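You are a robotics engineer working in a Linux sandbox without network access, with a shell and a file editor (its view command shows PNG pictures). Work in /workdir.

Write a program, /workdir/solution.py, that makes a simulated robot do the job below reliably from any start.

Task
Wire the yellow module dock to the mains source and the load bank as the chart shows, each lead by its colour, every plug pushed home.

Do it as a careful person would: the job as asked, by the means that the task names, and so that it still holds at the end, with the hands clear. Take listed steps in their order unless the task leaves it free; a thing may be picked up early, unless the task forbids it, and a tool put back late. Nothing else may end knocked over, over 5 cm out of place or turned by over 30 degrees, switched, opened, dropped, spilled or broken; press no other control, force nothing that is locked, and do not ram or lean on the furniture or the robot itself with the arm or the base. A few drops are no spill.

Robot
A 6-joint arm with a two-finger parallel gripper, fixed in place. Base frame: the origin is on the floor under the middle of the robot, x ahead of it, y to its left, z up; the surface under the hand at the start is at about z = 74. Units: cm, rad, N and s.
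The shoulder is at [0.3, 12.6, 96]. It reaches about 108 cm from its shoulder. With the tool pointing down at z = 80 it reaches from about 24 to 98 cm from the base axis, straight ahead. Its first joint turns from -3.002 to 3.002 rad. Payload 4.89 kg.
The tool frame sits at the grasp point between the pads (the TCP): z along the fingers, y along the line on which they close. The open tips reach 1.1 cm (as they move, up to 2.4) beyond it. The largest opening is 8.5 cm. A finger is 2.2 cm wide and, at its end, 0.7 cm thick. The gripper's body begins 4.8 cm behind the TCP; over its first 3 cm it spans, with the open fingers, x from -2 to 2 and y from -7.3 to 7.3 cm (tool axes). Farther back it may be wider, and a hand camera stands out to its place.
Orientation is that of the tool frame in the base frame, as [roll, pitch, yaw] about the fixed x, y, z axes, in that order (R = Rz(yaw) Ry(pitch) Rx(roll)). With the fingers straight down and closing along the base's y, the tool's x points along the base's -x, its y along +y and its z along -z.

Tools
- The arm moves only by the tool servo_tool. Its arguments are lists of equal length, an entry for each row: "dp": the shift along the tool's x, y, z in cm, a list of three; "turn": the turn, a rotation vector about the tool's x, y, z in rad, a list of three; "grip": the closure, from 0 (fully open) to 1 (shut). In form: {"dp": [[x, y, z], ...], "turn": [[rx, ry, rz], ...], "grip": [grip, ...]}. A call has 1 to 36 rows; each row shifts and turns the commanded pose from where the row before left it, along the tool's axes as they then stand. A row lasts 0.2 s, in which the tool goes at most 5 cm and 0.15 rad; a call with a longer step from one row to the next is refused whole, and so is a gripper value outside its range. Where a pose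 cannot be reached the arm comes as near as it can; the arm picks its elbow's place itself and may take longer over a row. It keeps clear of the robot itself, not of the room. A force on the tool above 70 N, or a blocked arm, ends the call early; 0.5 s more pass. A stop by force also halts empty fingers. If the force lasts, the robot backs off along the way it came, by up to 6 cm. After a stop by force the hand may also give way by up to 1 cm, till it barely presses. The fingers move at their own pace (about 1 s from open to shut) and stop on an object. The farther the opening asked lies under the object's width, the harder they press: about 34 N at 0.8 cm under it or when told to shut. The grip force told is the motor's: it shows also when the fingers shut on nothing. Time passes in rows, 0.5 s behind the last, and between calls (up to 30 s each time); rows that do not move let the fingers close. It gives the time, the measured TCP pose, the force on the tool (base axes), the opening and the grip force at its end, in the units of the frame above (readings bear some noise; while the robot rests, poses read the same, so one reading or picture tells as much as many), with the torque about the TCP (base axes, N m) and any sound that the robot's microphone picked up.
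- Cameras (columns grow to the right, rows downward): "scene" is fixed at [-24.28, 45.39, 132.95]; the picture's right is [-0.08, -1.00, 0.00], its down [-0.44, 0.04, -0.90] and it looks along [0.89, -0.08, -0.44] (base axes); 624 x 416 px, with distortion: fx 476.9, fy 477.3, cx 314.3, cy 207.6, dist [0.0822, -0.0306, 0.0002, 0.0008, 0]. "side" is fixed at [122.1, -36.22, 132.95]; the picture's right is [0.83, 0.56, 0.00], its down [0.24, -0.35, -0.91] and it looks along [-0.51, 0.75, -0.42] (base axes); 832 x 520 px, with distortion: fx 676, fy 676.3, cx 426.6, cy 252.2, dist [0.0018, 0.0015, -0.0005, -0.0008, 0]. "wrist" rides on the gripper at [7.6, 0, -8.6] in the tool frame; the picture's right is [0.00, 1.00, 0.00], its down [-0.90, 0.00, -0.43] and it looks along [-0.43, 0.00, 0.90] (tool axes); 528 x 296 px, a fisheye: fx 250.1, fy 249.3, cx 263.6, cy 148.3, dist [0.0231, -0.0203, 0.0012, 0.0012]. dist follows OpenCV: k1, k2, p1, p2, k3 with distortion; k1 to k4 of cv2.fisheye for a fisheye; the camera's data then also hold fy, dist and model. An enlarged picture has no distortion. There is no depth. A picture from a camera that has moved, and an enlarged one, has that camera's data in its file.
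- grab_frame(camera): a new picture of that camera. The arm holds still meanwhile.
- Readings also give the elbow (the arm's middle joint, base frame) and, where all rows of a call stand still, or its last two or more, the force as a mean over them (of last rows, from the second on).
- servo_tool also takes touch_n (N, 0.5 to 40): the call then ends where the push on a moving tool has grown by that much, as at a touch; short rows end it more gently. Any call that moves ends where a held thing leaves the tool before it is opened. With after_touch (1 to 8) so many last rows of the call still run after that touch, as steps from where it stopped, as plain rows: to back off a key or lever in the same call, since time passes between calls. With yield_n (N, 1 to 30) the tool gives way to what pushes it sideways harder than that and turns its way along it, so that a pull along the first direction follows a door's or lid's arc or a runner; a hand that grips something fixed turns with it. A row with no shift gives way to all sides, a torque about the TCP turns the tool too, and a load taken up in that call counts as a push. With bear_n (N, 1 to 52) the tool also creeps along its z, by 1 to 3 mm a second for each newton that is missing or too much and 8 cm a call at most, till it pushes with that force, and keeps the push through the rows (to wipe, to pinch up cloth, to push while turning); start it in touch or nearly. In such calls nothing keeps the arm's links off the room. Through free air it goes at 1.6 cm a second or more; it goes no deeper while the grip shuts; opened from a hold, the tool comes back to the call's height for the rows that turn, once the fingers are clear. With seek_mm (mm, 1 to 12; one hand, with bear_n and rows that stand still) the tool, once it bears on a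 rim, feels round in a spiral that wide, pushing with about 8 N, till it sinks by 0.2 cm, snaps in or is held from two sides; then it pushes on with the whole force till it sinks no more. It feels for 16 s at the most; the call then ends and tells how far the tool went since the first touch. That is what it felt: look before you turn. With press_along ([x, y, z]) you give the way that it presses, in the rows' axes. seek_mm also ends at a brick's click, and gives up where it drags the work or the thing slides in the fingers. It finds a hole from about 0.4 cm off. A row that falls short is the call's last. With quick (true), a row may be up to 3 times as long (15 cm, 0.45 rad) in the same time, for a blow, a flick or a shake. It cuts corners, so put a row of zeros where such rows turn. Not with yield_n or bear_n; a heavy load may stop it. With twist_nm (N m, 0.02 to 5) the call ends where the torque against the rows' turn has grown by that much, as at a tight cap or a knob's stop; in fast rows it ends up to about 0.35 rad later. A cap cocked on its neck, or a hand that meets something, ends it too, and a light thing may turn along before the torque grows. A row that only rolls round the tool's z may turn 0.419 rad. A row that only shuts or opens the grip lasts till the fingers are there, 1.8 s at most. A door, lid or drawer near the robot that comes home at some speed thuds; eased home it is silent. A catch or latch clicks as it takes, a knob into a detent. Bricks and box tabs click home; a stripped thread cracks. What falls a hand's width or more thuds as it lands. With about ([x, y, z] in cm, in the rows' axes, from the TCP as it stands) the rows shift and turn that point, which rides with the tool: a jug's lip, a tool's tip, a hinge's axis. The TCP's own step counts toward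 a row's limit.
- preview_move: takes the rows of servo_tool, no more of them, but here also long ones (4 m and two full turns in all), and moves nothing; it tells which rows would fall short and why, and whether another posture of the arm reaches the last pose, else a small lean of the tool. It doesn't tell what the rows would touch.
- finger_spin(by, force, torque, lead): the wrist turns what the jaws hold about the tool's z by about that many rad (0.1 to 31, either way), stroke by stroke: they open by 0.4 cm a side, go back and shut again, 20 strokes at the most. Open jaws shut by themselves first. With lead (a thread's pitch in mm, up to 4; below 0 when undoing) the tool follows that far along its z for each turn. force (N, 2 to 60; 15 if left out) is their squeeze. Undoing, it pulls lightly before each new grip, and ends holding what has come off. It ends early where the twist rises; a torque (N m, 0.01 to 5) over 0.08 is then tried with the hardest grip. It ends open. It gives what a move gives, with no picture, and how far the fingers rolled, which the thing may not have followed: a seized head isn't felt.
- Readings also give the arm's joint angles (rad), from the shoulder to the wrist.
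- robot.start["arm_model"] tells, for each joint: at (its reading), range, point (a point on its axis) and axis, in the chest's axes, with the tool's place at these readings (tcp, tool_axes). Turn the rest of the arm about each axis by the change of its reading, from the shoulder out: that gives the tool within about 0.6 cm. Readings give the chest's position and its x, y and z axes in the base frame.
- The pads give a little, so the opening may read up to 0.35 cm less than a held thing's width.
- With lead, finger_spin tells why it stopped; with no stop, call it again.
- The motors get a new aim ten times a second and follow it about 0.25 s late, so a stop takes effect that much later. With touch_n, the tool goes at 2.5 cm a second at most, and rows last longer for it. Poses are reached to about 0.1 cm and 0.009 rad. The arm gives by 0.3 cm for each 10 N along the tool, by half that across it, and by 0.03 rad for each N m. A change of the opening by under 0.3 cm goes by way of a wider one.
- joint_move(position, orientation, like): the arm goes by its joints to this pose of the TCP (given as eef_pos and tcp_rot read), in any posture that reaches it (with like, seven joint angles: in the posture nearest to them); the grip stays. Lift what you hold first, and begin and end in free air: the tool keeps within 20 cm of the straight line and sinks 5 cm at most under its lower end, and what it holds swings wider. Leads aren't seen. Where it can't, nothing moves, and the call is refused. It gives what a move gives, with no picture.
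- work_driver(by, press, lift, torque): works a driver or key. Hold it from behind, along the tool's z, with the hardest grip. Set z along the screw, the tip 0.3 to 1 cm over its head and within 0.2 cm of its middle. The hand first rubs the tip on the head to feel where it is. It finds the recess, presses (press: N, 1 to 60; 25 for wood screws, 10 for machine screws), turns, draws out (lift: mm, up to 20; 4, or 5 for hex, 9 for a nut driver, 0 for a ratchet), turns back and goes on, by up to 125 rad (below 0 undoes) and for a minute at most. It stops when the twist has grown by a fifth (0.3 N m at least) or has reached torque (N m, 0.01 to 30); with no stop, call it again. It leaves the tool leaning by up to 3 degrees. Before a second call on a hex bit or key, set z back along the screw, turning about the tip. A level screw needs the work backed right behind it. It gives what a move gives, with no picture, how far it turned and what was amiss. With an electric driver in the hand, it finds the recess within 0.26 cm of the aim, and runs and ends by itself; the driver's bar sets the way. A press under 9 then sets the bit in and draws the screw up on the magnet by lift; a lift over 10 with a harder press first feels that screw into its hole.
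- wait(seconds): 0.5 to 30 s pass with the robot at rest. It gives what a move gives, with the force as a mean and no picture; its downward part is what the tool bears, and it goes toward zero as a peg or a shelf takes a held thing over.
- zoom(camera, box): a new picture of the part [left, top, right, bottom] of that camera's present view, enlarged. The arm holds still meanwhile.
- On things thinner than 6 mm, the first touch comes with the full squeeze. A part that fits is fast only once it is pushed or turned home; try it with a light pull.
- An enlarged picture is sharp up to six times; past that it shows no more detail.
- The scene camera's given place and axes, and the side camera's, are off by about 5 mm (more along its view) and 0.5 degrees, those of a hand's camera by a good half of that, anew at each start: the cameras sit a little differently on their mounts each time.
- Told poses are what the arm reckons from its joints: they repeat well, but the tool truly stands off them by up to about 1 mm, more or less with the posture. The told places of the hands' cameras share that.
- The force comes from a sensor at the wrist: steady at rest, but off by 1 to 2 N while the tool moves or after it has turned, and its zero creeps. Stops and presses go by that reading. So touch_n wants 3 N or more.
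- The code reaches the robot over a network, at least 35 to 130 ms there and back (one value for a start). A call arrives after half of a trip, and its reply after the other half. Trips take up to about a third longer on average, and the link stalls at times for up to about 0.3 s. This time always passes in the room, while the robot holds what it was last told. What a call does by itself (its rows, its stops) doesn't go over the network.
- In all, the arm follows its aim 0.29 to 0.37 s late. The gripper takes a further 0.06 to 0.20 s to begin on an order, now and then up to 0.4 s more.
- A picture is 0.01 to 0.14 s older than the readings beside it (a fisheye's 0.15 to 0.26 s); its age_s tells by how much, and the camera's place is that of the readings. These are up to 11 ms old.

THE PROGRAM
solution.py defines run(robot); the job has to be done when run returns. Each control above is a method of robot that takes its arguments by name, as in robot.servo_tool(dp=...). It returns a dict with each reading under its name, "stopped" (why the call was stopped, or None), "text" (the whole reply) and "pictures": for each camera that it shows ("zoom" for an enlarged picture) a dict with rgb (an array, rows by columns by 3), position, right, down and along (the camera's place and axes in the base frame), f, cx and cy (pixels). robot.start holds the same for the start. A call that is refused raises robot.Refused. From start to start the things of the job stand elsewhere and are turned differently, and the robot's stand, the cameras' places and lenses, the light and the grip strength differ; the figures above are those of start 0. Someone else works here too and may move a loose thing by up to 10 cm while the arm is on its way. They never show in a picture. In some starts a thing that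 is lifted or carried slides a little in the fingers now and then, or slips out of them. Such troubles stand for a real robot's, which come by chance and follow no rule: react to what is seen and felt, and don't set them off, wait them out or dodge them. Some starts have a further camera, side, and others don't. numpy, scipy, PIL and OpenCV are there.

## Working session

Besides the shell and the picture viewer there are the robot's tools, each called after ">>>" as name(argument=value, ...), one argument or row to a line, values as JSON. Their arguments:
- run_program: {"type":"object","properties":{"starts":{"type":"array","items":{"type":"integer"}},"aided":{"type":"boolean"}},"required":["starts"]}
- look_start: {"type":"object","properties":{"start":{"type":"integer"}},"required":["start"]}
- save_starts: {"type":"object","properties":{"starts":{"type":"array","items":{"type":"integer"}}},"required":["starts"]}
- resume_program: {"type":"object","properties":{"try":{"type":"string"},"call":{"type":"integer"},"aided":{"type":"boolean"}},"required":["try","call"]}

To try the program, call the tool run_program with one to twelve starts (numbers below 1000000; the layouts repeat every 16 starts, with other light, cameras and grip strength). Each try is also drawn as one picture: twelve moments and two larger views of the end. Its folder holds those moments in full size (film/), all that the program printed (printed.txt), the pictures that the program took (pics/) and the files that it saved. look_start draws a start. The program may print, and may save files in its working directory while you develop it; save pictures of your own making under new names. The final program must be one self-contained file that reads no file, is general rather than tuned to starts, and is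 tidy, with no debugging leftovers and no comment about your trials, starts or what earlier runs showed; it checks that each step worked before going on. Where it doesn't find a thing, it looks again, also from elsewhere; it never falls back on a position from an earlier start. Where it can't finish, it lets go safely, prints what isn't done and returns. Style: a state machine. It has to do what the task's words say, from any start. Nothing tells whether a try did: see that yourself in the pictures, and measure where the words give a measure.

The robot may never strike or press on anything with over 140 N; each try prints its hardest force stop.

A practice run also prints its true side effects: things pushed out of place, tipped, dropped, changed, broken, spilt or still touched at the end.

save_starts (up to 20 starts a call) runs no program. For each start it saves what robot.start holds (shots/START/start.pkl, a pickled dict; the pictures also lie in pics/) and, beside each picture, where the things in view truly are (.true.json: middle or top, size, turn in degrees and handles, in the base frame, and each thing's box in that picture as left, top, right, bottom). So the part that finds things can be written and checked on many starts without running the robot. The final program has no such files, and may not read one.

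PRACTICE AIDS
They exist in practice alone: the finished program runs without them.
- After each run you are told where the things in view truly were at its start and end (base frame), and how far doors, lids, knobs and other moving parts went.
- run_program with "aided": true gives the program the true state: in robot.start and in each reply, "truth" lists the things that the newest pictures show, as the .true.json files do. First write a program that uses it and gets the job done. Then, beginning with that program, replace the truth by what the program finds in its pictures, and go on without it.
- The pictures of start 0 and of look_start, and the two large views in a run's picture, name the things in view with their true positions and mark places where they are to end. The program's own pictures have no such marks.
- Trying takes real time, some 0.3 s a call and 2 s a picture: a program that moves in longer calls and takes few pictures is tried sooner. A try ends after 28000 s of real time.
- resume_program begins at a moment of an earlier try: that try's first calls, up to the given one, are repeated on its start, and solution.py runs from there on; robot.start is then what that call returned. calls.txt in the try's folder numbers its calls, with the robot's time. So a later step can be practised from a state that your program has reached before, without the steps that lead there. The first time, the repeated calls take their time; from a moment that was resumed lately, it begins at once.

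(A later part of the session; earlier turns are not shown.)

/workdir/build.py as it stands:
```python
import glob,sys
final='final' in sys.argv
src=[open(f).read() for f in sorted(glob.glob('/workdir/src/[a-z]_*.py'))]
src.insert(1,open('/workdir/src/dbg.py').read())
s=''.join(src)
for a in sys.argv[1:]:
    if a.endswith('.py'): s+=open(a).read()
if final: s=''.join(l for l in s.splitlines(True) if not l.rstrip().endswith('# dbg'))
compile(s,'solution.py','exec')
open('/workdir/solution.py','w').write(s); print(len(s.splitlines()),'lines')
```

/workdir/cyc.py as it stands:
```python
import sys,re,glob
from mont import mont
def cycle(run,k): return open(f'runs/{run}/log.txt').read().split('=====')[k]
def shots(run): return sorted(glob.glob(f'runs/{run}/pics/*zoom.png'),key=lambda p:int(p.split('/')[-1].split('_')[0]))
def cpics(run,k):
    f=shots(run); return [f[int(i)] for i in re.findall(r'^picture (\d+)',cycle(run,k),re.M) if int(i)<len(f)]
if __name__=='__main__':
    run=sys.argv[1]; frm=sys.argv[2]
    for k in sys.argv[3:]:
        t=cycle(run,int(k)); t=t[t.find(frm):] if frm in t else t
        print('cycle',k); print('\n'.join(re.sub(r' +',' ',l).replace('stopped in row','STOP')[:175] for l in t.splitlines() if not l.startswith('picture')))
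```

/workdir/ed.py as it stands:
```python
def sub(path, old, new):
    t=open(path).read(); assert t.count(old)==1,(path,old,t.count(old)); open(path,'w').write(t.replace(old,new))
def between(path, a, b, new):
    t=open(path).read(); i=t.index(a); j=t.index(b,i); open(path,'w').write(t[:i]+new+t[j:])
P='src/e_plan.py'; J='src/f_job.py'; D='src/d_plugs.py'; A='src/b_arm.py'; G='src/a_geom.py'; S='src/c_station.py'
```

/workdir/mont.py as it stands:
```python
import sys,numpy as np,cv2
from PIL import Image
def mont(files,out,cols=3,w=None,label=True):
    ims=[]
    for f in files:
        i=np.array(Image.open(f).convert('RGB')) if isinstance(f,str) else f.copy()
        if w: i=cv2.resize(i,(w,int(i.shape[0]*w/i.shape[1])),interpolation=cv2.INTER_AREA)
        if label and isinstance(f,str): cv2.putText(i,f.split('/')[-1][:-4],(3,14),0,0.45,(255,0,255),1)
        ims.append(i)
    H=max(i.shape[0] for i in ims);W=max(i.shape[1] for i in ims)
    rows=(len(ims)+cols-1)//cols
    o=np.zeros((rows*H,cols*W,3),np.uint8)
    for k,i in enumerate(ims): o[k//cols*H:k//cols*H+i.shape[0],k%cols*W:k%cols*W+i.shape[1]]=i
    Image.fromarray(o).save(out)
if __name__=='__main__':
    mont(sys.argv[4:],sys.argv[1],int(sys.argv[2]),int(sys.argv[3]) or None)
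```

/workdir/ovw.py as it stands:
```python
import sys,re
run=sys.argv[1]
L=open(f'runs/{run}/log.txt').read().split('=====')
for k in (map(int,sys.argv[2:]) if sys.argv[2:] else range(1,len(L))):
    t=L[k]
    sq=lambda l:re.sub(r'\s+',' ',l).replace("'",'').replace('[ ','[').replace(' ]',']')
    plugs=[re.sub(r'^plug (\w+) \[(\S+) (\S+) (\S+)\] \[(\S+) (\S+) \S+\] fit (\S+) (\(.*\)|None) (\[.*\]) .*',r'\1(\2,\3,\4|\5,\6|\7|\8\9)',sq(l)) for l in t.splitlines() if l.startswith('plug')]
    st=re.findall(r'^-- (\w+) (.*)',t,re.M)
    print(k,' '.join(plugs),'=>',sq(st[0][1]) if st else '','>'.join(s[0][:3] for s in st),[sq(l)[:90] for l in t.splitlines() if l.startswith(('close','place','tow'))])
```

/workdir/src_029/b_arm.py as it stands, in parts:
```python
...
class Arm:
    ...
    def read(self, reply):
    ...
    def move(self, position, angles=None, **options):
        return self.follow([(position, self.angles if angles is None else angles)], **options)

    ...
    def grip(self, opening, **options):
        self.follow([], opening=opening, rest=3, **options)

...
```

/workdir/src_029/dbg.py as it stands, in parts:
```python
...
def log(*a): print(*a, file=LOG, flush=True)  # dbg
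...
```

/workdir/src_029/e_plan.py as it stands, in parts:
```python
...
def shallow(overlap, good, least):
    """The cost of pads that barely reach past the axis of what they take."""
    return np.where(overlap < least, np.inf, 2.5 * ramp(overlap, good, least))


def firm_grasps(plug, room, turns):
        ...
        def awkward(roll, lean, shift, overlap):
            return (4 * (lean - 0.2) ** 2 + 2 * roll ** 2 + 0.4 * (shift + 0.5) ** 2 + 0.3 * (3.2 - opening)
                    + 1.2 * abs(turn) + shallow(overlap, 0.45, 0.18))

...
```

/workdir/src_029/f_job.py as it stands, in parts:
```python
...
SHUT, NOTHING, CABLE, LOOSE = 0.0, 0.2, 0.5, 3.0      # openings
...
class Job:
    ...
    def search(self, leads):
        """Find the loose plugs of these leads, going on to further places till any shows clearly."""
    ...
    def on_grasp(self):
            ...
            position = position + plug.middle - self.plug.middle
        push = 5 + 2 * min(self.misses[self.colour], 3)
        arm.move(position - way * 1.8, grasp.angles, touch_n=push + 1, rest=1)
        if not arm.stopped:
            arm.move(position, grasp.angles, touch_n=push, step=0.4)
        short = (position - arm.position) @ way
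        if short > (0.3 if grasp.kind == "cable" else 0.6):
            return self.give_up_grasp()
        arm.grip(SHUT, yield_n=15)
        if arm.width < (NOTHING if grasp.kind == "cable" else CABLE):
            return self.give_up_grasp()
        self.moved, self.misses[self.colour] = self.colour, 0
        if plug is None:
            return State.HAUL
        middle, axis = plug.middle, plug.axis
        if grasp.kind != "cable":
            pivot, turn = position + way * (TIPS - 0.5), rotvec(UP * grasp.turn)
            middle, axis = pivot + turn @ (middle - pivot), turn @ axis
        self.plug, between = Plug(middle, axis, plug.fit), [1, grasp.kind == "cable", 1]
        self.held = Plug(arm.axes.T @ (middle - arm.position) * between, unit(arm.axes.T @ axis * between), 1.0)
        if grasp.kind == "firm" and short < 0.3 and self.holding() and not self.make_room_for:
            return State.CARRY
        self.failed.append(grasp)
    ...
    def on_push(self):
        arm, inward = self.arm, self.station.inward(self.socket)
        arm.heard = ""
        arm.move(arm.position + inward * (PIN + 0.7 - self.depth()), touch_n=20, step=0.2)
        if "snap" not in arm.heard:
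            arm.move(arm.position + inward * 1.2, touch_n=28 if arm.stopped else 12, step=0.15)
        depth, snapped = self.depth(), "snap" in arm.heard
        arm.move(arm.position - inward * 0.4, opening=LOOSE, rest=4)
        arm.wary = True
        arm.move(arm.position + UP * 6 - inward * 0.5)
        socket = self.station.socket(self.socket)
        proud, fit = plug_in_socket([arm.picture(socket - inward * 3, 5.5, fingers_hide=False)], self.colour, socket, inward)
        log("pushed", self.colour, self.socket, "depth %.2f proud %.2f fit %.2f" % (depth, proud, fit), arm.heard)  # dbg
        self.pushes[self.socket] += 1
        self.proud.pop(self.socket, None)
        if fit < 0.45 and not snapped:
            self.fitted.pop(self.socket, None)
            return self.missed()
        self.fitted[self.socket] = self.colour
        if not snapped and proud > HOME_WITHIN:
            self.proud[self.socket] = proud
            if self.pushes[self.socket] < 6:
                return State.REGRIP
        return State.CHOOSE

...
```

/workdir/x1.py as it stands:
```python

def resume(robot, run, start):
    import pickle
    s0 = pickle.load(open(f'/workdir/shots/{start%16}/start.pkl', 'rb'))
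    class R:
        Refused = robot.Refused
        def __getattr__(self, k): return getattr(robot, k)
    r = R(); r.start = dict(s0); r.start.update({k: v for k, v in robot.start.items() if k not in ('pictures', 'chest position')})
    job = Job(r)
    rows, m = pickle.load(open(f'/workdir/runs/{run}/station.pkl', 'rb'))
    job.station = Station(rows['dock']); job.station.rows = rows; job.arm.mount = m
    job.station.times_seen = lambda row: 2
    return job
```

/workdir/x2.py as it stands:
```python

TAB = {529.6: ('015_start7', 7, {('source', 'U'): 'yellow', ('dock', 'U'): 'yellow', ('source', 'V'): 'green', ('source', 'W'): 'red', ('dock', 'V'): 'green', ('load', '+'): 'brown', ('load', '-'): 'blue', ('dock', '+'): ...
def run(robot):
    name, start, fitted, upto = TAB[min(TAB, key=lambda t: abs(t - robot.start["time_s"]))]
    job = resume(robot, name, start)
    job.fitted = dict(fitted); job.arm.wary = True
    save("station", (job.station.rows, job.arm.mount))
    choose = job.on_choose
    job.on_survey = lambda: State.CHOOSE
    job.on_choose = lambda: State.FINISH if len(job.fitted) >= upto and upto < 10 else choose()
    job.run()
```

```bash
cd /workdir && grep -E "^(check|pushed)" runs/029_start54/log.txt; python3 cyc.py 029_start54 "-- REGRIP" 15 | head -12 | cut -c1-170; python3 cyc.py 029_start32 "hover" 1 2 3 14| cut -c1-170; python3 cyc.py 029_start43 "hover" 2 3 | cut -c1-170
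```

```text
pushed yellow ('source', 'U') depth 1.97 proud 0.02 fit 1.00 snap
pushed red ('source', 'W') depth 2.08 proud 0.05 fit 1.00 snap
pushed green ('source', 'V') depth 1.96 proud 0.18 fit 1.00 snap
pushed green ('dock', 'V') depth 1.93 proud 0.01 fit 1.00 snap
pushed yellow ('dock', 'U') depth 2.22 proud 0.03 fit 0.73 snap
pushed red ('dock', 'W') depth 2.02 proud 0.01 fit 1.00 snap
pushed brown ('load', '+') depth 2.02 proud 0.01 fit 1.00 snap
pushed brown ('dock', '+') depth 2.06 proud 0.03 fit 1.00 snap
pushed blue ('load', '-') depth 2.01 proud 0.01 fit 1.00 snap
pushed blue ('dock', '-') depth 2.00 proud 0.01 fit 1.00 snap
check ('load', '-') proud 0.08 fit 1.00
check ('load', '+') proud 0.08 fit 1.00
check ('dock', '+') proud 0.05 fit 1.00
check ('dock', '-') proud 0.05 fit 1.00
check ('dock', 'U') proud 0.06 fit 0.89
check ('dock', 'V') proud 0.10 fit 1.00
check ('dock', 'W') proud 0.05 fit 1.00
check ('source', 'U') proud 0.06 fit 1.00
check ('source', 'V') proud 0.18 fit 1.00
check ('source', 'W') proud 0.07 fit 1.00
pushed green ('source', 'V') depth 2.06 proud 0.08 fit 1.00 
check ('load', '-') proud 0.06 fit 1.00
check ('load', '+') proud 0.07 fit 1.00
check ('dock', '+') proud 0.05 fit 1.00
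check ('dock', '-') proud 0.07 fit 1.00
check ('dock', 'U') proud 0.03 fit 0.89
check ('dock', 'V') proud 0.10 fit 1.00
check ('dock', 'W') proud 0.04 fit 1.00
check ('source', 'U') proud 0.06 fit 1.00
check ('source', 'V') proud 0.10 fit 1.00
check ('source', 'W') proud 0.07 fit 1.00
cycle 15
-- REGRIP green ('source', 'V')
move 1056.0 [36.88 64.98 87.55] [0.79 0. 0.2 ] err [-0.05 0.01 0.01] F [-0.38 0.01 1.18] w 2.96 snap 
move 1058.7 [36.88 64.98 83.55] [0.79 0. 0.2 ] err [0.06 0.02 0.02] F [ 0.92 0.13 -0.43] w 2.96 snap 
move 1060.4 [36.94 65. 83.57] [0.78 0. 0.2 ] err [-0.06 0.07 0. ] F [ 1.09 1.69 -0.17] w 1.48 snap 
-- PUSH green ('source', 'V')
move 1062.3 [37.46 65.65 83.57] [0.78 0. 0.2 ] err [-0.51 -0.47 0.01] F [-15.42 -12.91 3.48] w 1.44 STOP 7: the force on the tool changed by
move 1064.7 [37.8 66.03 83.58] [0.79 0.01 0.19] err [-0.8 -0.76 -0.05] F [-0.5 -0.8 -0.3] w 1.44 STOP 9: the force on the tool changed by
move 1066.4 [36.72 64.99 83.53] [0.79 0. 0.17] err [ 0.09 -0.01 0.02] F [0.39 0.24 0.31] w 2.92 
move 1070.0 [36.46 64.63 89.55] [0.79 0. 0.17] err [-0.02 0.04 -0.08] F [-0.78 0.15 -0.52] w 2.92 
pushed green ('source', 'V') depth 2.06 proud 0.08 fit 1.00 
cycle 1
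hover [-0.05 -0.02 0. ] -0.00 fit 1.00
move 67.4 [53.35 46.47 78.52] [ 0.21 -0.01 0.41] err [ 0. 0.03 -0.01] F [1.3 0.1 0.4] w 5.72 
move 69.5 [54.05 46.61 76.87] [ 0.21 -0.01 0.41] err [-0.01 0.02 0.03] F [-0.7 -0.47 0.03] w 5.72 
move 71.3 [54.04 46.63 76.9 ] [ 0.2 -0.01 0.41] err [-0.02 0.08 0.51] F [-1.73 0.01 10.91] w 1.45 
-- CARRY yellow ('source', 'U')
move 72.7 [27.58 56.56 89.46] [ 0.79 0. -0.05] err [ 26.08 -10.04 -11.33] F [-0.3 1.3 0.3] w 0.0 STOP 2: the held thing left the tool; th
move 74.4 [53.66 46.52 78.13] [ 0.2 -0. 0.41] err [ 0.01 0. -0.01] F [-0.13 1.06 0.16] w 3.0 
cycle 2
hover [-0.02 -0. 0. ] -0.00 fit 1.00
move 121.3 [53.67 45.91 78.57] [ 0.4 -0.01 0.31] err [ 0.06 -0.05 -0.03] F [-0.5 0.1 0.6] w 5.8 
move 123.4 [54.18 46.11 76.86] [ 0.4 -0.01 0.31] err [-0.06 0.05 -0.02] F [0.34 0.44 0.83] w 5.8 
move 125.2 [54.12 46.16 76.84] [ 0.4 -0.02 0.31] err [-0.12 0.07 0.75] F [-4.74 0.45 14.06] w 1.25 
-- CARRY yellow ('source', 'U')
move 126.5 [27.39 56.37 89.81] [ 0.79 0. -0.15] err [ 25.93 -10.58 -10.66] F [-1.5 -0.8 -0.4] w 0.0 STOP 4: the held thing left the tool; th
move 128.3 [53.32 45.79 79.15] [ 0.4 -0.01 0.31] err [ 0.04 0.03 -0.01] F [ 0. -0.08 -1.01] w 3.0 
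cycle 3
hover [-0.11 -0.03 0. ] -0.00 fit 1.00
move 165.8 [53.75 45.52 78.51] [ 0.08 -0. 0.41] err [ 0.02 0.05 -0.05] F [-0.1 -0.7 0.9] w 3.88 
move 167.9 [54.46 45.57 76.85] [ 0.08 -0. 0.41] err [ 0.01 -0.02 0.02] F [ 0.77 0.61 -0.25] w 3.88 
move 169.8 [54.47 45.55 76.87] [0.07 0. 0.4 ] err [ 0. -0.01 0.3 ] F [-0.18 -1.4 6.93] w 1.55 
-- CARRY yellow ('source', 'U')
move 175.7 [27.5 56.48 89.19] [ 0.79 0. -0.05] err [ 0.01 0.01 -0.21] F [ 0.51 3.02 -0.74] w 1.45 
held [0.34 0. 0. 0.4 0. ] -> [ 0.23 -0.03 0.01 0.38 0.09] fit 0.83
-- ENTER yellow ('source', 'U')
move 177.6 [32.92 61.89 85.19] [0.87 0. 0.38] err [ 0.07 -0.04 0.06] F [-0.1 2.2 -0.9] w 1.45 
move 179.7 [34.54 63.52 84.19] [0.87 0. 0.38] err [-0.07 -0.02 -0.01] F [ 0.24 0.29 -0.26] w 1.45 
move 180.9 [34.68 63.66 84.19] [0.87 0. 0.38] err [-0.04 0.06 -0.01] F [ 0.18 0. -0.69] w 1.45 
move 182.5 [35.88 64.87 84.19] [0.87 0. 0.38] err [-1.07 -1.06 -0.15] F [0.4 1. 0.6] w 1.35 STOP 5: the force on the tool changed by
poke (0, 0) depth -0.32
move 183.6 [34.11 63.1 84.04] [0.87 0. 0.37] err [-0.04 0.02 0.12] F [-0.1 0.5 -0.2] w 1.35 
move 184.8 [34.33 63.28 84.35] [0.87 0. 0.38] err [ 0.04 -0.05 0.01] F [-0.21 -0.16 -1.02] w 1.35 
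move 186.1 [34.47 63.42 84.35] [0.87 0. 0.38] err [-0.03 0.04 0.02] F [-0.36 -0.5 0.05] w 1.35 
move 188.8 [35.66 64.63 84.35] [0.87 0. 0.38] err [-0.05 -0.1 0.01] F [-0.7 -1.8 0.3] w 1.35 
poke (0, 0) depth 1.08
-- PUSH yellow ('source', 'U')
move 191.8 [36.75 65.68 84.36] [0.87 0. 0.38] err [-0.05 0.03 0.45] F [-4.77 -3.46 9.93] w 0.0 
move 194.2 [37.54 66.56 84.81] [0.87 0. 0.38] err [-0.43 -0.35 0.17] F [-1.1 -2.8 3.1] w 0.0 STOP 9: the force on the tool changed by
move 195.8 [36.83 65.93 84.98] [ 0.87 -0.01 0.37] err [ 0. 0.08 -0.19] F [ 0.36 0.09 -0.86] w 3.0 
move 199.3 [36.48 65.65 90.79] [ 0.87 -0.01 0.37] err [ 0.05 -0.03 0.08] F [-0.11 -0.27 0.39] w 3.0 
pushed yellow ('source', 'U') depth 3.34 proud 0.46 fit 0.99 
-- REGRIP yellow ('source', 'U')
move 206.3 [ 36.53 65.62 105.12] [ 0.87 -0.01 0.37] err [ 0.01 0. -0.07] F [-0.32 0.62 -0.48] w 3.0 
move 208.8 [36.27 65.34 87.62] [0.79 0. 0.2 ] err [-0.02 0.06 0.05] F [-0.25 0.25 0.39] w 3.0 
move 211.4 [36.27 65.34 83.62] [0.79 0. 0.2 ] err [ 0.02 -0.08 0.03] F [0.38 0.39 0.75] w 3.0 
move 213.1 [36.29 65.26 83.65] [0.79 0. 0.2 ] err [-0.01 0.01 0. ] F [0.21 1.15 0.48] w 1.48 
-- PUSH yellow ('source', 'U')
move 215.2 [37.13 66.13 83.65] [0.79 0. 0.2 ] err [-0.53 -0.53 -0.04] F [-0.7 -0.8 -0.7] w 1.48 snap STOP 7: the force on the tool changed by
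move 216.9 [36.32 65.32 83.61] [0.79 0. 0.2 ] err [0.01 0.06 0. ] F [0.33 0.16 0.12] w 2.95 snap 
move 220.4 [35.98 65.02 89.61] [0.79 0. 0.2 ] err [-0.04 -0.03 0.03] F [-0.85 -0.43 -0.95] w 2.95 snap 
pushed yellow ('source', 'U') depth 1.95 proud 0.04 fit 1.00 snap
cycle 14
hover [-0.17 0.07 0. ] 0.00 fit 0.88
move 938.1 [63.11 19.23 78.67] [2.71 0.06 0.2 ] err [-0.03 0.02 0.08] F [0.4 0.8 1.6] w 3.2 snap 
move 939.8 [62.74 19.28 76.91] [2.71 0.06 0.2 ] err [0.2 0.09 0.8 ] F [1.4 2.1 3. ] w 3.2 snap STOP 5: the force on the tool changed by
move 941.1 [62.94 19.37 77.71] [2.71 0.05 0.2 ] err [-0.02 -0.06 0.03] F [0.63 1.91 2.52] w 3.2 snap 
move 948.5 [66.3 18.74 93.37] [2.71 0.05 0.2 ] err [-0.05 -0.02 -0.07] F [ 0.01 -0.57 -0.4 ] w 3.15 snap 
cycle 2
hover [ 0.08 0.1 -0. ] 0.00 fit 1.00
move 164.7 [59.35 52.1 78.45] [-0.13 -0.01 0.41] err [ 0.02 -0.03 -0.03] F [-0.1 -1. 0.1] w 5.76 snap 
move 166.7 [60.05 51.99 76.79] [-0.13 -0.01 0.41] err [0.04 0.02 0.08] F [ 0.18 -0.2 -0.01] w 5.76 snap 
move 168.8 [60.09 52.01 76.87] [-0.13 -0. 0.41] err [0.09 0.05 0.54] F [0.79 0.27 8.92] w 1.44 snap 
-- CARRY yellow ('source', 'U')
move 170.3 [31.39 67.48 89.24] [ 0.79 0. -0.05] err [ 28.08 -15.43 -11.09] F [-0.4 0.2 0.2] w 0.0 snap STOP 2: the held thing left the tool; th
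move 172.2 [59.47 52.05 78.15] [-0.13 -0.01 0.41] err [0.01 0.01 0.05] F [ 0. -0.03 -0.37] w 3.0 snap 
cycle 3
hover [ 0.06 0.04 -0. ] -0.00 fit 1.00
move 226.5 [58.77 51.63 78.45] [-0.04 -0.01 0.41] err [-0.03 -0.03 -0.06] F [-0.1 -1. -0.1] w 5.79 snap 
move 228.8 [59.48 51.6 76.79] [-0.04 -0.01 0.41] err [0.06 0. 0.03] F [ 0.02 0.03 -0.36] w 5.79 snap 
move 230.7 [59.54 51.6 76.82] [-0.03 -0.01 0.4 ] err [-0.08 0.08 0.63] F [-2.65 0.33 10.13] w 1.41 snap 
-- CARRY yellow ('source', 'U')
move 232.0 [31.06 67.15 89.51] [ 0.79 0. -0.05] err [ 28.13 -15.45 -11.44] F [ 1.2 -0.4 4.4] w 0.0 snap STOP 1: the force on the tool changed by
move 234.1 [59.19 51.7 78.07] [-0.03 -0. 0.41] err [ 0. -0.01 0.03] F [ 0.27 -0.54 0.35] w 3.0 snap 
```

```bash
cd /workdir && cat > t21.py <<'E'
import re,glob,sys
for f in sorted(glob.glob('/workdir/runs/0[1-9]*/log.txt')):
    for k,sg in enumerate(open(f).read().split('=====')):
        m=re.search(r'^close (\[.*?\]) (\[.*?\]) fit \S+ (\w+) (\[.*\]) o(\S+) t(\S+) c(\S+)',sg,re.M)
        if not m or '-- GRASP' not in sg or abs(float(m[6]))<0.5: continue
        g=sg.split('-- GRASP')[1].split('\n-- ')[0].strip().splitlines()
        last=[l for l in g if l.startswith('move')][-1]
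        st='>'.join(s[:3] for s in re.findall(r'^-- (\w+)',sg,re.M))[4:]
        print(re.sub(r' +',' ',f"{f.split('/')[-2]} {k} {m[1]} {m[3]} {m[4]} o{m[5]} t{m[6]} c{m[7]} {last[last.find('err'):last.find(' w ')+7]} {st} {'LOST' if 'held thing left' in sg or ' w 0.0 ' in sg else ''}"))
E
python3 t21.py
```

```text
014_start4 1 [-8.82 -5.82 0.7 ] firm [-0.02 -0.01 0.31] o5.8 t0.75 c1.81 err [0.05 0.03 0.59] F [ 0.06 -0.59 8.04] w 1.33 GRA>CAR LOST
014_start6 11 [11.77 -5.26 0.82] firm [1.78 0. 0.5 ] o5.8 t-0.75 c1.73 err [ 0.06 -0.03 0.44] F [-0.9 -1.07 6.41] w 1.52 GRA>CAR>SET 
014_start8 1 [-7.94 -1.41 0.81] plug [1.23 0.01 0.61] o4.8 t-0.75 c3.26 err [-0.02 0.02 0.13] F [-0.62 0.23 1.38] w 1.6 GRA>SET 
014_start8 9 [13.44 -5.97 0.85] firm [ 1.95 -0. 0.3 ] o5.8 t-0.75 c1.18 err [ 0.11 -0.01 0.11] F [-0.15 -0.14 1.47] w 1.45 GRA>CAR>ENT>PUS 
014_start8 13 [3.78 1.48 0.78] cable [1.03 0. 0.6 ] o3.6 t-0.70 c5.34 err [0.01 0. 0.01] F [-0.07 0.16 0.13] w 0.4 GRA>SET 
015_start10 1 [-6.81 -4.92 0.78] firm [ 0.1 -0.01 0.41] o5.8 t0.75 c1.60 err [-0.08 -0.02 0.26] F [-0.55 -0.49 1.97] w 1.48 GRA>CAR>SET 
015_start11 2 [-6.95 -5.36 0.7 ] firm [ 1.48 -0.01 0.29] o5.8 t-0.75 c1.04 err [-0.04 0.05 0.11] F [-0.85 -0.09 2.35] w 1.52 GRA>CAR>ENT>SET 
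015_start11 8 [-6.55 2.79 0.92] cable [0.32 0. 0.6 ] o3.6 t0.70 c6.68 err [0.01 0. 0.01] F [ 0.08 0.41 -0.54] w 0.36 GRA>SET 
015_start11 9 [-1.94 -1.37 0.74] plug [ 0.19 -0.01 0.61] o4.8 t0.75 c3.30 err [-0.03 0. 0.16] F [-0.51 -0.92 1.7 ] w 1.52 GRA>SET 
015_start19 1 [-0.27 -5.23 0.79] firm [ 0.04 -0.01 0.41] o5.8 t0.75 c1.54 err [-0.01 0.05 0.24] F [-1.1 -0.22 3.68] w 1.44 GRA>CAR>ENT>PUS 
015_start22 10 [11.16 -5.34 0.79] firm [1.53 0. 0.31] o4.8 t-0.55 c0.70 err [ 0.01 -0.03 0.22] F [-0.29 -0.91 2.83] w 1.43 GRA>CAR>ENT>PUS 
015_start24 1 [-7.99 -1.44 0.78] plug [1.23 0.01 0.46] o3.8 t-0.75 c3.26 err [0. 0.09 0.04] F [-0.8 -0.59 0.05] w 3.81 GRA LOST
015_start24 3 [-7.06 -0.62 0.78] plug [1.21 0.01 0.6 ] o6.4 t-0.95 c3.62 err [ 0.01 0.27 -0.65] F [-0.51 -0.65 0.11] w 6.27 GRA LOST
015_start24 11 [13.42 -5.92 0.81] firm [ 1.94 -0. 0.3 ] o5.8 t-0.75 c1.21 err [ 0.04 -0.07 0.24] F [-0.63 -1.64 3.23] w 1.52 GRA>CAR LOST
015_start24 12 [13.39 -5.73 0.71] firm [ 1.9 -0. 0.3] o4.8 t-0.55 c0.81 err [ 0.05 -0.03 0.17] F [-0.21 -0.82 2.41] w 1.47 GRA>CAR>ENT>PUS 
020_start11 1 [-6.56 2.73 0.82] cable [0.28 0. 0.6 ] o4.2 t0.70 c5.46 err [-0.01 0. -0.01] F [ 0.05 0.15 -0.64] w 0.36 GRA>SET 
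023_start7 2 [ -1.23 -11.81 0.74] firm [-0.3 0.05 0.01] o4.9 t0.75 c1.44 err [0. 0. 0.16] F [-0.35 0.93 2.09] w 1.44 GRA>CAR>ENT>PUS 
026_start18 1 [-11.32 -2.22 0.75] firm [ 0.05 -0.01 0.41] o3.9 t0.55 c2.47 err [-0.02 -0.02 0.14] F [-0.44 1.25 2.29] w 1.5 GRA>CAR>ENT>PUS 
026_start18 4 [-19.9 -19.86 0.81] firm [-1.77 -0.06 -0. ] o4.8 t-0.55 c1.15 err [0. 0. 0.03] F [0.2 0.08 0.97] w 1.43 GRA>CAR>ENT>PUS 
026_start20 1 [-8.83 -5.81 0.8 ] firm [-0.01 -0.01 0.31] o5.8 t0.75 c1.41 err [ 0.01 -0.02 0.13] F [-0.19 -0.36 2.35] w 1.48 GRA>CAR>ENT>PUS 
026_start20 7 [11.58 -9.48 0.83] firm [ 2.16 -0.06 0.1 ] o5.8 t-0.75 c0.95 err [-0.04 0. 0.09] F [1.83 0.18 2.13] w 1.48 GRA>CAR>ENT>PUS 
026_start25 1 [-5.93 -8.96 0.73] firm [-0.07 0.05 0.01] o4.9 t0.75 c1.82 err [-0.01 0. 0.01] F [-0.11 1.03 0.1 ] w 1.45 GRA>CAR>ENT>PUS 
026_start25 9 [16.54 -1.82 0.81] firm [ 1.16 -0. 0.4 ] o5.8 t-0.75 c1.43 err [-0.11 -0.05 0.22] F [-5.34 -0.54 5.59] w 1.71 GRA>SET 
026_start26 1 [-6.81 -4.89 0.78] firm [ 0.1 -0.01 0.21] o4.9 t0.75 c2.41 err [0.02 0.04 0.09] F [-0.75 0.94 2.93] w 1.45 GRA>CAR>ENT>PUS 
026_start27 1 [-5.79 -1.18 0.78] plug [ 1.26 -0.01 0.6 ] o6.4 t-0.95 c3.40 err [-0.1 -0.23 0.38] F [-5.58 -8.6 9.89] w 2.24 GRA>SET 
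026_start29 3 [-7.39 -5.83 0.69] firm [ 0.07 -0.01 0.22] o4.8 t0.55 c0.74 err [-0.02 0.01 0.15] F [0.08 0.18 2.11] w 1.44 GRA>CAR>ENT>PUS 
026_start30 6 [ -8.95 -20.02 0.78] firm [-1.09 0.01 0.01] o5.8 t-0.75 c1.13 err [ 0. -0.01 0. ] F [ 0.3 -0.08 -0.11] w 1.47 GRA>CAR>ENT>PUS 
029_start32 1 [-11.97 -3.02 0.74] firm [ 0.21 -0.01 0.41] o5.8 t0.75 c1.76 err [-0.02 0.08 0.51] F [-1.73 0.01 10.91] w 1.45 GRA>CAR LOST
029_start32 2 [-11.35 -3.13 0.72] firm [ 0.4 -0.01 0.31] o5.8 t0.75 c1.46 err [-0.12 0.07 0.75] F [-4.74 0.45 14.06] w 1.25 GRA>CAR LOST
029_start32 3 [-10.84 -3.49 0.78] firm [ 0.08 -0. 0.41] o3.9 t0.55 c1.20 err [ 0. -0.01 0.3 ] F [-0.18 -1.4 6.93] w 1.55 GRA>CAR>ENT>PUS>REG>PUS LOST
029_start34 2 [-10.54 -6.31 0.64] firm [ 0.02 -0.01 0.12] o4.8 t0.55 c1.91 err [-0.02 0.01 0.03] F [0.28 0.07 0.7 ] w 1.49 GRA>CAR>ENT>PUS 
029_start34 4 [-5.96 -4.24 0.7 ] firm [ 0.26 -0. 0.31] o4.8 t0.55 c0.73 err [-0.01 0. 0.18] F [-0.58 -1.19 3.54] w 1.49 GRA>CAR>ENT>PUS 
029_start36 1 [-8.81 -5.84 0.82] firm [-0.01 -0. 0.3 ] o5.8 t0.75 c1.30 err [-0.01 0.04 0.15] F [-0.59 0.29 2.71] w 1.48 GRA>CAR>ENT>PUS 
029_start36 7 [11.57 -9.5 0.8 ] firm [2.15 0. 0.1 ] o5.8 t-0.75 c0.94 err [0.01 0. 0.03] F [0.15 0. 0.59] w 1.43 GRA>CAR>ENT>PUS 
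029_start37 2 [-5.24 -4.61 0.73] firm [ 0.2 -0. 0.3] o5.8 t0.75 c0.94 err [ 0.02 -0.06 0.28] F [-0.35 -1.39 6.33] w 1.47 GRA>CAR>ENT>PUS 
029_start40 1 [-7.98 -1.45 0.87] plug [1.23 0.01 0.46] o3.8 t-0.75 c3.26 err [0.02 0.03 0.01] F [-0.31 -1.43 -0.5 ] w 3.79 GRA LOST
029_start40 3 [-7.09 -0.69 0.76] plug [1.21 0. 0.6 ] o6.4 t-0.95 c3.75 err [-0.02 0.06 0.2 ] F [-0.63 1.48 5.11] w 1.56 GRA>SET 
029_start40 12 [13.44 -5.94 0.81] firm [ 1.95 -0. 0.3 ] o5.8 t-0.75 c1.20 err [ 0.03 -0.04 0.27] F [ 0.26 -1.45 4.47] w 1.48 GRA>CAR>ENT>PUS 
029_start41 3 [-10.08 -11.86 0.8 ] firm [-1.7 -0. 0.2] o5.8 t-0.75 c1.27 err [0.01 0.05 0. ] F [0.05 0.55 0.11] w 1.5 GRA>CAR>SET 
029_start41 12 [15.34 -3.89 0.71] firm [0.99 0. 0.3 ] o5.8 t-0.75 c1.01 err [0.05 0.03 0.4 ] F [-2.92 3.38 8.42] w 1.53 GRA>CAR>ENT>PUS LOST
029_start42 1 [-6.83 -4.89 0.74] firm [ 0.1 -0.01 0.21] o4.9 t0.75 c2.44 err [0.01 0. 0.08] F [-0.03 1.84 1.33] w 1.43 GRA>CAR>ENT>PUS 
029_start43 2 [-6.86 -5.32 0.72] firm [-0.13 -0.01 0.41] o5.8 t0.75 c2.31 err [0.09 0.05 0.54] F [0.79 0.27 8.92] w 1.44 GRA>CAR LOST
029_start43 3 [-6.61 -5.87 0.73] firm [-0.04 -0.01 0.41] o5.8 t0.75 c1.43 err [-0.08 0.08 0.63] F [-2.65 0.33 10.13] w 1.41 GRA>CAR LOST
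029_start44 1 [-0.04 -5.9 0.7 ] firm [ 0.08 -0.01 0.21] o4.8 t0.55 c0.66 err [-0.02 0.02 0.05] F [-0.95 1.3 0.73] w 1.49 GRA>CAR>ENT>PUS 
029_start54 6 [-12.61 -17.57 0.7 ] firm [-1.1 0.01 0.21] o5.8 t-0.75 c3.70 err [0.1 0.04 0.15] F [5.34 2.24 4.98] w 1.48 GRA>SET 
029_start54 9 [ -4.69 -11.87 0.8 ] firm [ 0.35 -0.01 0.31] o5.8 t0.75 c1.05 err [-0.02 -0.01 0.21] F [-0.4 -0.69 3.88] w 1.48 GRA>CAR>ENT>PUS 
```

```bash
cd /workdir && python3 - <<'E'
from ed import *
sub(J,"""        if "snap" not in arm.heard:
            arm.move(arm.position + inward * 1.2, touch_n=28 if arm.stopped else 12, step=0.15)
""","""        stuck = arm.stopped and "snap" not in arm.heard
        arm.move(arm.position + inward * (1.2 if stuck else 0.6), touch_n=28 if stuck else 10, step=0.15)
""")
sub(J,"""        arm.grip(SHUT, yield_n=15)
""","""        arm.grip(SHUT, yield_n=15)
        if grasp.turn and arm.force[2] > 5:
            # The fingers rode up on the plug as they turned it, so they take it afresh.
            arm.grip(2.4)
            arm.move(position, grasp.angles, touch_n=push, step=0.4)
            arm.grip(SHUT, yield_n=15)
""")
E
python3 mkres.py 029_start32:1:1 029_start43:2:2 029_start41:12:9; python3 build.py x1.py x2.py
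```

```text
029_start32 call (15, 26.0, 'servo_tool') 0 fitted
029_start43 call (48, 114.5, 'servo_tool') 1 fitted
029_start41 call (330, 882.0, 'servo_tool') 8 fitted
1622 lines
```

>>> resume_program(
  try="029_start32",
  call=15,
)

```text
start 32: the program ran to its end; ended at 198 s after 62 calls; force stops 0; side effects: none; picture: runs/030_start32/film.png
truly, at the start (base frame, cm): yellow power lead middle [42.4, 56.1, 74.3]; yellow test plug middle [52.5, 42.9, 74.7], turned -131.0 degrees; yellow test plug middle [55.6, 46.2, 74.7], turned -121.0 degrees; green power lead middle [35.2, 38.4, 74.3]; green test plug middle [43.9, 24.0, 74.7], turned -143.0 degrees; green test plug middle [47.3, 26.7, 74.7], turned -142.0 degrees; red power lead middle [39.0, 41.5, 74.7]; red test plug middle [49.9, 29.4, 74.7], turned -143.0 degrees; red test plug middle [53.7, 33.3, 74.7], turned -119.0 degrees; brown power lead middle [77.7, 15.7, 74.3]; brown test plug middle [63.7, 25.2, 74.7], turned -133.0 degrees; brown test plug middle [66.6, 28.1, 74.7], turned -132.0 degrees; blue power lead middle [76.3, 11.5, 74.5]; blue test plug middle [60.3, 15.8, 74.7], turned 67.0 degrees; blue test plug middle [61.3, 19.5, 74.7], turned 63.0 degrees
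truly, at the end (base frame, cm): yellow power lead middle [33.2, 52.5, 76.8]; yellow test plug middle [51.3, 41.1, 74.8], turned -115.0 degrees; yellow test plug middle [37.4, 66.4, 81.8], turned -46.0 degrees; green power lead middle [35.2, 38.4, 74.3]; green test plug middle [43.9, 24.0, 74.7], turned -143.0 degrees; green test plug middle [47.3, 26.7, 74.7], turned -142.0 degrees; red power lead middle [39.0, 41.5, 74.7]; red test plug middle [49.9, 29.4, 74.7], turned -143.0 degrees; red test plug middle [53.7, 33.3, 74.7], turned -119.0 degrees; brown power lead middle [77.7, 15.7, 74.3]; brown test plug middle [63.7, 25.2, 74.7], turned -133.0 degrees; brown test plug middle [66.6, 28.1, 74.7], turned -132.0 degrees; blue power lead middle [76.3, 11.5, 74.5]; blue test plug middle [60.3, 15.8, 74.7], turned 67.0 degrees; blue test plug middle [61.3, 19.5, 74.7], turned 63.0 degrees
Not done: the yellow plug is not in dock U; the red plug is not in source W; the red plug is not in dock W; the green plug is not in source V; the green plug is not in dock V; the brown plug is not in load +; the brown plug is not in dock +; the blue plug is not in load -; the blue plug is not in dock -.
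```

>>> resume_program(
  try="029_start43",
  call=48,
)

```text
start 43: the program ran to its end; ended at 288 s after 58 calls; force stops 0; side effects: none; picture: runs/031_start43/film.png
truly, at the start (base frame, cm): yellow power lead middle [51.0, 63.5, 74.4]; yellow test plug middle [61.4, 51.1, 74.7], turned -144.0 degrees; yellow test plug middle [64.8, 53.7, 74.7], turned -144.0 degrees; green power lead middle [37.1, 43.2, 74.2]; green test plug middle [50.7, 33.2, 74.7], turned -119.0 degrees; green test plug middle [52.7, 37.0, 74.7], turned -119.0 degrees; red power lead middle [51.7, 55.2, 74.3]; red test plug middle [57.8, 39.5, 74.7], turned -153.0 degrees; red test plug middle [61.6, 41.5, 74.7], turned 29.0 degrees; brown power lead middle [84.9, 26.4, 74.3]; brown test plug middle [72.4, 34.8, 74.7], turned -108.0 degrees; brown test plug middle [73.7, 38.9, 74.7], turned -109.0 degrees; blue power lead middle [83.1, 15.1, 74.3]; blue test plug middle [67.9, 22.3, 74.7], turned 57.0 degrees; blue test plug middle [70.3, 25.9, 74.7], turned 58.0 degrees
truly, at the end (base frame, cm): yellow power lead middle [41.1, 60.6, 78.3]; yellow test plug middle [40.9, 77.0, 81.8], turned 134.0 degrees; yellow test plug middle [60.7, 52.8, 74.8], turned -89.0 degrees; green power lead middle [37.1, 43.2, 74.2]; green test plug middle [50.7, 33.2, 74.7], turned -119.0 degrees; green test plug middle [52.7, 37.0, 74.7], turned -119.0 degrees; red power lead middle [44.8, 57.7, 76.2]; red test plug middle [55.8, 37.9, 74.8], turned 29.0 degrees; red test plug middle [48.7, 69.2, 81.8], turned 131.0 degrees; brown power lead middle [84.9, 26.4, 74.3]; brown test plug middle [72.4, 34.8, 74.7], turned -108.0 degrees; brown test plug middle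 [73.7, 38.9, 74.7], turned -109.0 degrees; blue power lead middle [83.1, 15.1, 74.3]; blue test plug middle [67.9, 22.3, 74.7], turned 57.0 degrees; blue test plug middle [70.3, 25.9, 74.7], turned 58.0 degrees
Not done: the yellow plug is not in dock U; the red plug is not in dock W; the green plug is not in source V; the green plug is not in dock V; the brown plug is not in load +; the brown plug is not in dock +; the blue plug is not in load -; the blue plug is not in dock -.
```

```bash
cd /workdir && for r in 030_start32 031_start43; do python3 ovw.py $r | sed 's/.*=>//' ; python3 cyc.py $r hover 1 | cut -c1-170; done
```

```text
 yellow (source, U) INS>GRA ['close [-11.99 -3.03 0.77] [0.97 0.23 0.01] fit 1.00 firm [0.21 -0.01 0.41] o5.8 t0.75 c2.1']
 yellow (source, U) INS>GRA>CAR>ENT>PUS ['close [-11.5 -3.2 0.79] [0.9 0.43 0.01] fit 1.00 firm [-0.34 0. 0.41] o2.3 t0.00 c1.75 ']
   []
cycle 1
hover [-0.05 -0.02 0. ] -0.00 fit 1.00
move 72.9 [53.34 46.49 78.52] [ 0.21 -0.01 0.41] err [ 0.02 -0.02 -0.07] F [ 0. 0.8 -0.1] w 5.72 
move 74.9 [54.04 46.62 76.87] [ 0.21 -0.01 0.41] err [-0.04 -0.06 0.11] F [-0.61 -0.15 -0.36] w 5.72 
move 76.8 [54. 46.56 76.98] [ 0.21 -0.01 0.41] err [-0.08 0.01 0.31] F [-2.66 -0.77 8.16] w 1.75 
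move 79.2 [53.92 46.57 77.29] [ 0.2 -0.01 0.41] err [0.04 0.16 0.28] F [1.61 2.07 6.99] w 2.45 
move 80.2 [54.04 46.62 76.87] [ 0.21 -0.01 0.41] err [-0.04 0.06 0.62] F [-0.3 0.3 0.9] w 2.4 STOP 2: the force on the tool changed by
move 81.9 [54. 46.68 77.49] [ 0.2 -0.01 0.41] err [-0.13 0.06 0.55] F [-1.31 0.7 11.13] w 0.0 
move 84.2 [53.87 46.74 78.04] [ 0.2 -0.01 0.4 ] err [-0.03 0. 0.01] F [ 0.12 0.25 -0.45] w 5.8 
move 91.7 [47.67 45.57 92.77] [ 0.2 -0.01 0.4 ] err [ 0.06 0.03 -0.59] F [-0.08 -0.14 -0.25] w 5.8 
 yellow (source, U) INS>GRA ['close [-6.84 -5.31 0.77] [0.99 -0.1 0.01] fit 1.00 firm [-0.13 -0. 0.4] o5.8 t0.75 c2.23 ']
 yellow (source, U) INS>GRA>CAR>ENT>PUS ['close [-6.5 -5.51 0.73] [0.99 0.11 0.01] fit 1.00 firm [0.08 -0.01 0.31] o5.8 t0.75 c1.82 ']
   []
cycle 1
hover [ 0.03 0.02 -0. ] 0.00 fit 1.00
move 164.8 [59.3 52.07 78.44] [-0.13 -0. 0.4 ] err [-0.02 0.02 -0. ] F [-0.8 -0.5 -0.3] w 5.76 
move 166.8 [60. 51.97 76.79] [-0.13 -0. 0.4 ] err [ 0.03 -0.04 0.05] F [ 0.74 -0.22 0.04] w 5.76 
move 168.9 [60.03 51.93 76.84] [-0.13 0. 0.41] err [0.02 0.03 0.49] F [-0.09 -1.64 9.15] w 1.52 
move 171.4 [60.05 51.96 77.33] [-0.13 -0. 0.41] err [-0.03 0.01 0.11] F [-0.75 0.11 -0.62] w 2.39 
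move 172.4 [60. 51.97 76.79] [-0.13 -0. 0.4 ] err [0.03 0.01 0.62] F [-0.2 -0.1 2.3] w 2.39 STOP 2: the force on the tool changed by
move 174.3 [60.03 51.98 77.41] [-0.13 -0.01 0.41] err [0.06 0.07 0.62] F [ 0.61 0.97 12.07] w 0.0 
move 176.6 [60.09 52.05 78.03] [-0.13 0. 0.41] err [-0.01 -0.01 0. ] F [ 0.21 -0.17 0.07] w 5.79 
move 184.1 [53.76 52.86 92.7 ] [-0.13 0. 0.41] err [ 0.03 -0.03 -0.55] F [ 0.49 0.31 -0.44] w 5.79 
```

```bash
cd /workdir && python3 - <<'E'
from ed import *
sub(J,"""        if grasp.turn and arm.force[2] > 5:
            # The fingers rode up on the plug as they turned it, so they take it afresh.
            arm.grip(2.4)
            arm.move(position, grasp.angles, touch_n=push, step=0.4)
            arm.grip(SHUT, yield_n=15)
""","")
sub(P,"""+ 1.2 * abs(turn) + shallow(overlap, 0.45, 0.18))""","""+ (1.0 + 2 * lean) * abs(turn) + shallow(overlap, 0.45, 0.18))""")
E
python3 cyc.py 029_start40 close 1 5 6 7 | cut -c1-170; python3 ovw.py 029_start40 4 5 6 7 8 | cut -c1-330; python3 - <<'E'
from cyc import *
run='029_start40'
mont([cpics(run,4)[1],cpics(run,5)[1],cpics(run,5)[4],cpics(run,6)[4],cpics(run,7)[4],cpics(run,8)[1]],'pics/m.png',3,520)
E
```

```text
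cycle 1
close [-7.98 -1.45 0.87] [ 0.93 -0.37 -0.01] fit 1.00 plug [1.23 0.01 0.46] o3.8 t-0.75 c3.26 
-- GRASP yellow ('source', 'U')
move 64.4 [57.57 46.63 94.71] [1.23 0.01 0.46] err [-0.07 -0.03 -0.03] F [-2.37 -1.22 3.58] w 3.76 

move 66.2 [59.26 51.67 83.96] [1.23 0.01 0.46] err [0.05 0.02 0.03] F [-2.01 -0.12 2.97] w 3.76 
move 68.9 [59.82 53.35 80.37] [1.23 0.01 0.46] err [ 0.06 -0. 0.03] F [-0.18 -0.79 0.15] w 3.76 
hover [ 0.06 -0.08 0. ] 0.00 fit 0.77
move 70.9 [60.08 54.19 78.4 ] [1.23 0.01 0.46] err [-0.06 0. -0.09] F [-0.1 0.3 -0.6] w 3.76 
move 73.1 [60.33 54.94 76.78] [1.23 0.01 0.46] err [0.04 0.01 0.04] F [-0.1 0.77 0.95] w 3.76 
move 75.0 [60.37 54.95 76.82] [1.23 0.01 0.46] err [-0.01 -0.01 0.13] F [-0.9 -0.86 3.09] w 0.0 
move 77.2 [60.36 54.94 76.95] [1.24 0. 0.47] err [ 0.02 0. -0.17] F [ 0.02 -0.29 0.66] w 3.79 
move 84.7 [58.06 48.21 91.11] [1.24 0. 0.47] err [0.02 0.03 0.01] F [-0.31 -1.43 -0.5 ] w 3.79 
cycle 5
close [-31.25 -1.09 0.73] [0.97 0.25 0. ] fit 0.89 cable [-2.57 0. -0.45] o2.2 t0.00 c5.24 
-- GRASP yellow ('dock', 'U')
move 352.6 [26.08 71.87 96.73] [ 3.71 0. -0.45] err [-0.03 0.08 -0. ] F [-2.74 -1.12 0.9 ] w 2.21 snap 
wary
move 358.6 [30.49 74.68 85.93] [ 3.71 0. -0.45] err [-0.06 -0.05 -0.02] F [-0.09 -0.03 0.48] w 2.21 snap 
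move 361.3 [31.95 75.61 82.33] [ 3.71 0. -0.45] err [ 0.08 0.01 -0.06] F [0.6 0.44 0.03] w 2.21 snap 
move 363.1 [32.76 76.13 80.34] [ 3.71 0. -0.45] err [-0.02 0.06 0.09] F [-0.5 0.9 0.4] w 2.21 snap 
move 365.3 [33.42 76.55 78.72] [ 3.71 0. -0.45] err [-0.01 -0.03 -0.03] F [ 0.28 -0.07 -0.18] w 2.21 snap 
move 367.2 [33.41 76.52 78.69] [ 3.71 0. -0.45] err [ 0. -0.01 0. ] F [-0.14 -0.48 0. ] w 0.36 snap 
-- SET_DOWN yellow ('dock', 'U')
place [-38.87 -20.17 4.68] [-2.57 0. -0.45] False
move 370.5 [24.31 67.39 80.72] [ 3.71 0. -0.45] err [ 7.72 7.78 -0.97] F [-0.9 -0.6 -0.7] w 0.36 snap STOP 4: the force on the tool changed by
move 372.2 [32.03 75.17 79.75] [ 3.71 0. -0.45] err [0. 0. 0.01] F [-0.27 -0.12 -0.08] w 2.35 snap 
move 379.8 [26.16 71.42 94.17] [ 3.71 0. -0.45] err [ 0.07 0.02 -0.07] F [-0.37 -0.39 -0.57] w 2.35 snap 
cycle 6
close [-32.72 -1.31 0.73] [0.95 0.31 0.02] fit 0.87 cable [0.19 0. 0.6 ] o2.2 t0.00 c4.86 
-- GRASP yellow ('dock', 'U')
move 417.5 [23.77 76.02 93.77] [0.19 0. 0.6 ] err [-0.01 -0.02 -0.14] F [ 2.71 1.15 -0.78] w 2.21 snap 
wary
move 423.5 [30.42 77.33 83.86] [0.19 0. 0.6 ] err [0.04 0.02 0.04] F [ 0.69 0.08 -0.62] w 2.21 snap 
move 426.0 [32.64 77.76 80.56] [0.19 0. 0.6 ] err [-0.6 -0.02 0.79] F [-6.31 -1.61 8.67] w 2.21 snap STOP 4: the force on the tool changed by
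move 427.4 [32.04 77.74 81.35] [0.19 0. 0.61] err [ 0.01 0. -0.01] F [-3.79 -0.73 4.16] w 2.21 snap 
move 434.9 [23.09 76. 94.48] [0.19 0. 0.61] err [ 0.25 -0.02 -0.16] F [ 0.08 -0.39 -0.31] w 2.21 snap 
cycle 7
close [-31.1 -1.32 0.78] [0.95 0.31 0.01] fit 0.89 cable [0.62 0. 0.6 ] o2.2 t0.00 c5.34 
-- GRASP yellow ('dock', 'U')
move 471.0 [25.47 68.8 94.22] [0.62 0. 0.6 ] err [ 0.01 -0.08 -0.03] F [-0.2 0. 1.44] w 2.21 snap 
wary
move 477.0 [30.99 72.73 84.31] [0.62 0. 0.6 ] err [-0.05 0.07 -0.01] F [-0.64 0.3 0.13] w 2.21 snap 
move 479.7 [32.82 74.04 81.01] [0.62 0. 0.6 ] err [ 0.05 -0.01 0.02] F [-0.17 0.26 1.56] w 2.21 snap 
move 481.5 [33.84 74.76 79.19] [0.62 0. 0.6 ] err [-0.04 -0.04 -0.05] F [-0.3 -0.5 0.2] w 2.21 snap 
move 483.7 [34.66 75.35 77.71] [0.62 0. 0.6 ] err [0.01 0.06 0.02] F [ 0.41 0.16 -0.12] w 2.21 snap 
move 485.6 [34.67 75.41 77.73] [ 0.62 -0.01 0.6 ] err [-0.01 0.03 0.01] F [-0.83 1.59 0.4 ] w 0.36 snap 
-- SET_DOWN yellow ('dock', 'U')
place [-39.2 -19.82 3.73] [0.62 0. 0.6 ] False
move 493.1 [24.32 67.87 79.77] [0.62 0. 0.6 ] err [ 0.07 -0.11 -0.04] F [ 1.79 1.89 -0.12] w 0.36 snap 
move 495.0 [24.32 67.87 77.77] [0.62 0. 0.6 ] err [ 0.02 -0.01 -0.03] F [0.22 0.59 0.53] w 0.36 snap 
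move 496.8 [24.34 67.86 77.74] [0.62 0. 0.6 ] err [0.01 0. 0.01] F [-0.26 0.39 0.78] w 2.35 snap 
move 504.3 [17.02 62.56 90.95] [0.62 0. 0.6 ] err [-0.11 0.06 0. ] F [ 0.58 -0.39 -1.15] w 2.35 snap 
4 yellow(-7.99,-11.77,0.62|0.66,-0.75|0.87|(2.13, plug)[red, green]) yellow(-9.64,-8.27,0.55|0.81,-0.58|0.69|(1.71, firm)[green]) red(-6.02,-18.61,0.67|0.95,-0.33|1.00|(0.01, firm)[]) green(-10.02,-26.97,0.74|1.,0.04|1.00|(0.0, firm)[]) green(-10.16,-22.68,0.73|1.,0.04|1.00|(0.01, firm)[]) => yellow (source, U) INS>GRA>CAR>ENT>P
5 yellow(-31.3,-1.16,0.75|0.96,0.26|0.76|None[red, green]) red(-6.02,-18.64,0.66|0.94,-0.33|1.00|(0.01, firm)[]) green(-10.01,-26.98,0.71|1.,0.04|1.00|(0.0, firm)[]) green(-10.16,-22.67,0.7|1.,0.04|1.00|(0.01, firm)[]) => yellow (dock, U) INS>GRA>SET ['close [-31.25 -1.09 0.73] [0.97 0.25 0.] fit 0.89 cable [-2.57 0. -0.45] o2.2
6 yellow(-32.66,-1.43,0.85|0.95,0.32|0.81|(5.25, plug)[]) red(-6.03,-18.64,0.74|0.95,-0.33|1.00|(0.01, firm)[]) green(-10.,-26.97,0.78|1.,0.04|1.00|(0.01, firm)[]) green(-10.14,-22.66,0.78|1.,0.04|1.00|(0.01, firm)[]) => yellow (dock, U) INS>GRA ['close [-32.72 -1.31 0.73] [0.95 0.31 0.02] fit 0.87 cable [0.19 0. 0.6] o2.2 t0.00
7 yellow(-31.18,-1.37,0.75|0.95,0.31|0.78|None[red, green]) red(-6.03,-18.63,0.71|0.94,-0.33|1.00|(0.01, firm)[]) green(-10.01,-26.97,0.75|1.,0.03|1.00|(0.01, firm)[]) green(-10.15,-22.66,0.75|1.,0.03|1.00|(0.01, firm)[]) => yellow (dock, U) INS>GRA>SET ['close [-31.1 -1.32 0.78] [0.95 0.31 0.01] fit 0.89 cable [0.62 0. 0.6] o2.
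8 yellow(-37.97,-18.57,1.04|0.18,0.96|0.52|(0.03, firm)[]) red(-6.04,-18.63,0.72|0.95,-0.32|1.00|(0.01, firm)[]) green(-10.01,-26.97,0.77|1.,0.03|1.00|(0.01, firm)[]) green(-10.14,-22.68,0.77|1.,0.04|1.00|(0.01, firm)[]) => yellow (dock, U) INS>GRA>CAR>ENT>PUS ['close [-38.69 -19.23 1.21] [0.81 -0.54 0.24] fit 0.88 firm [-1.34 0
```

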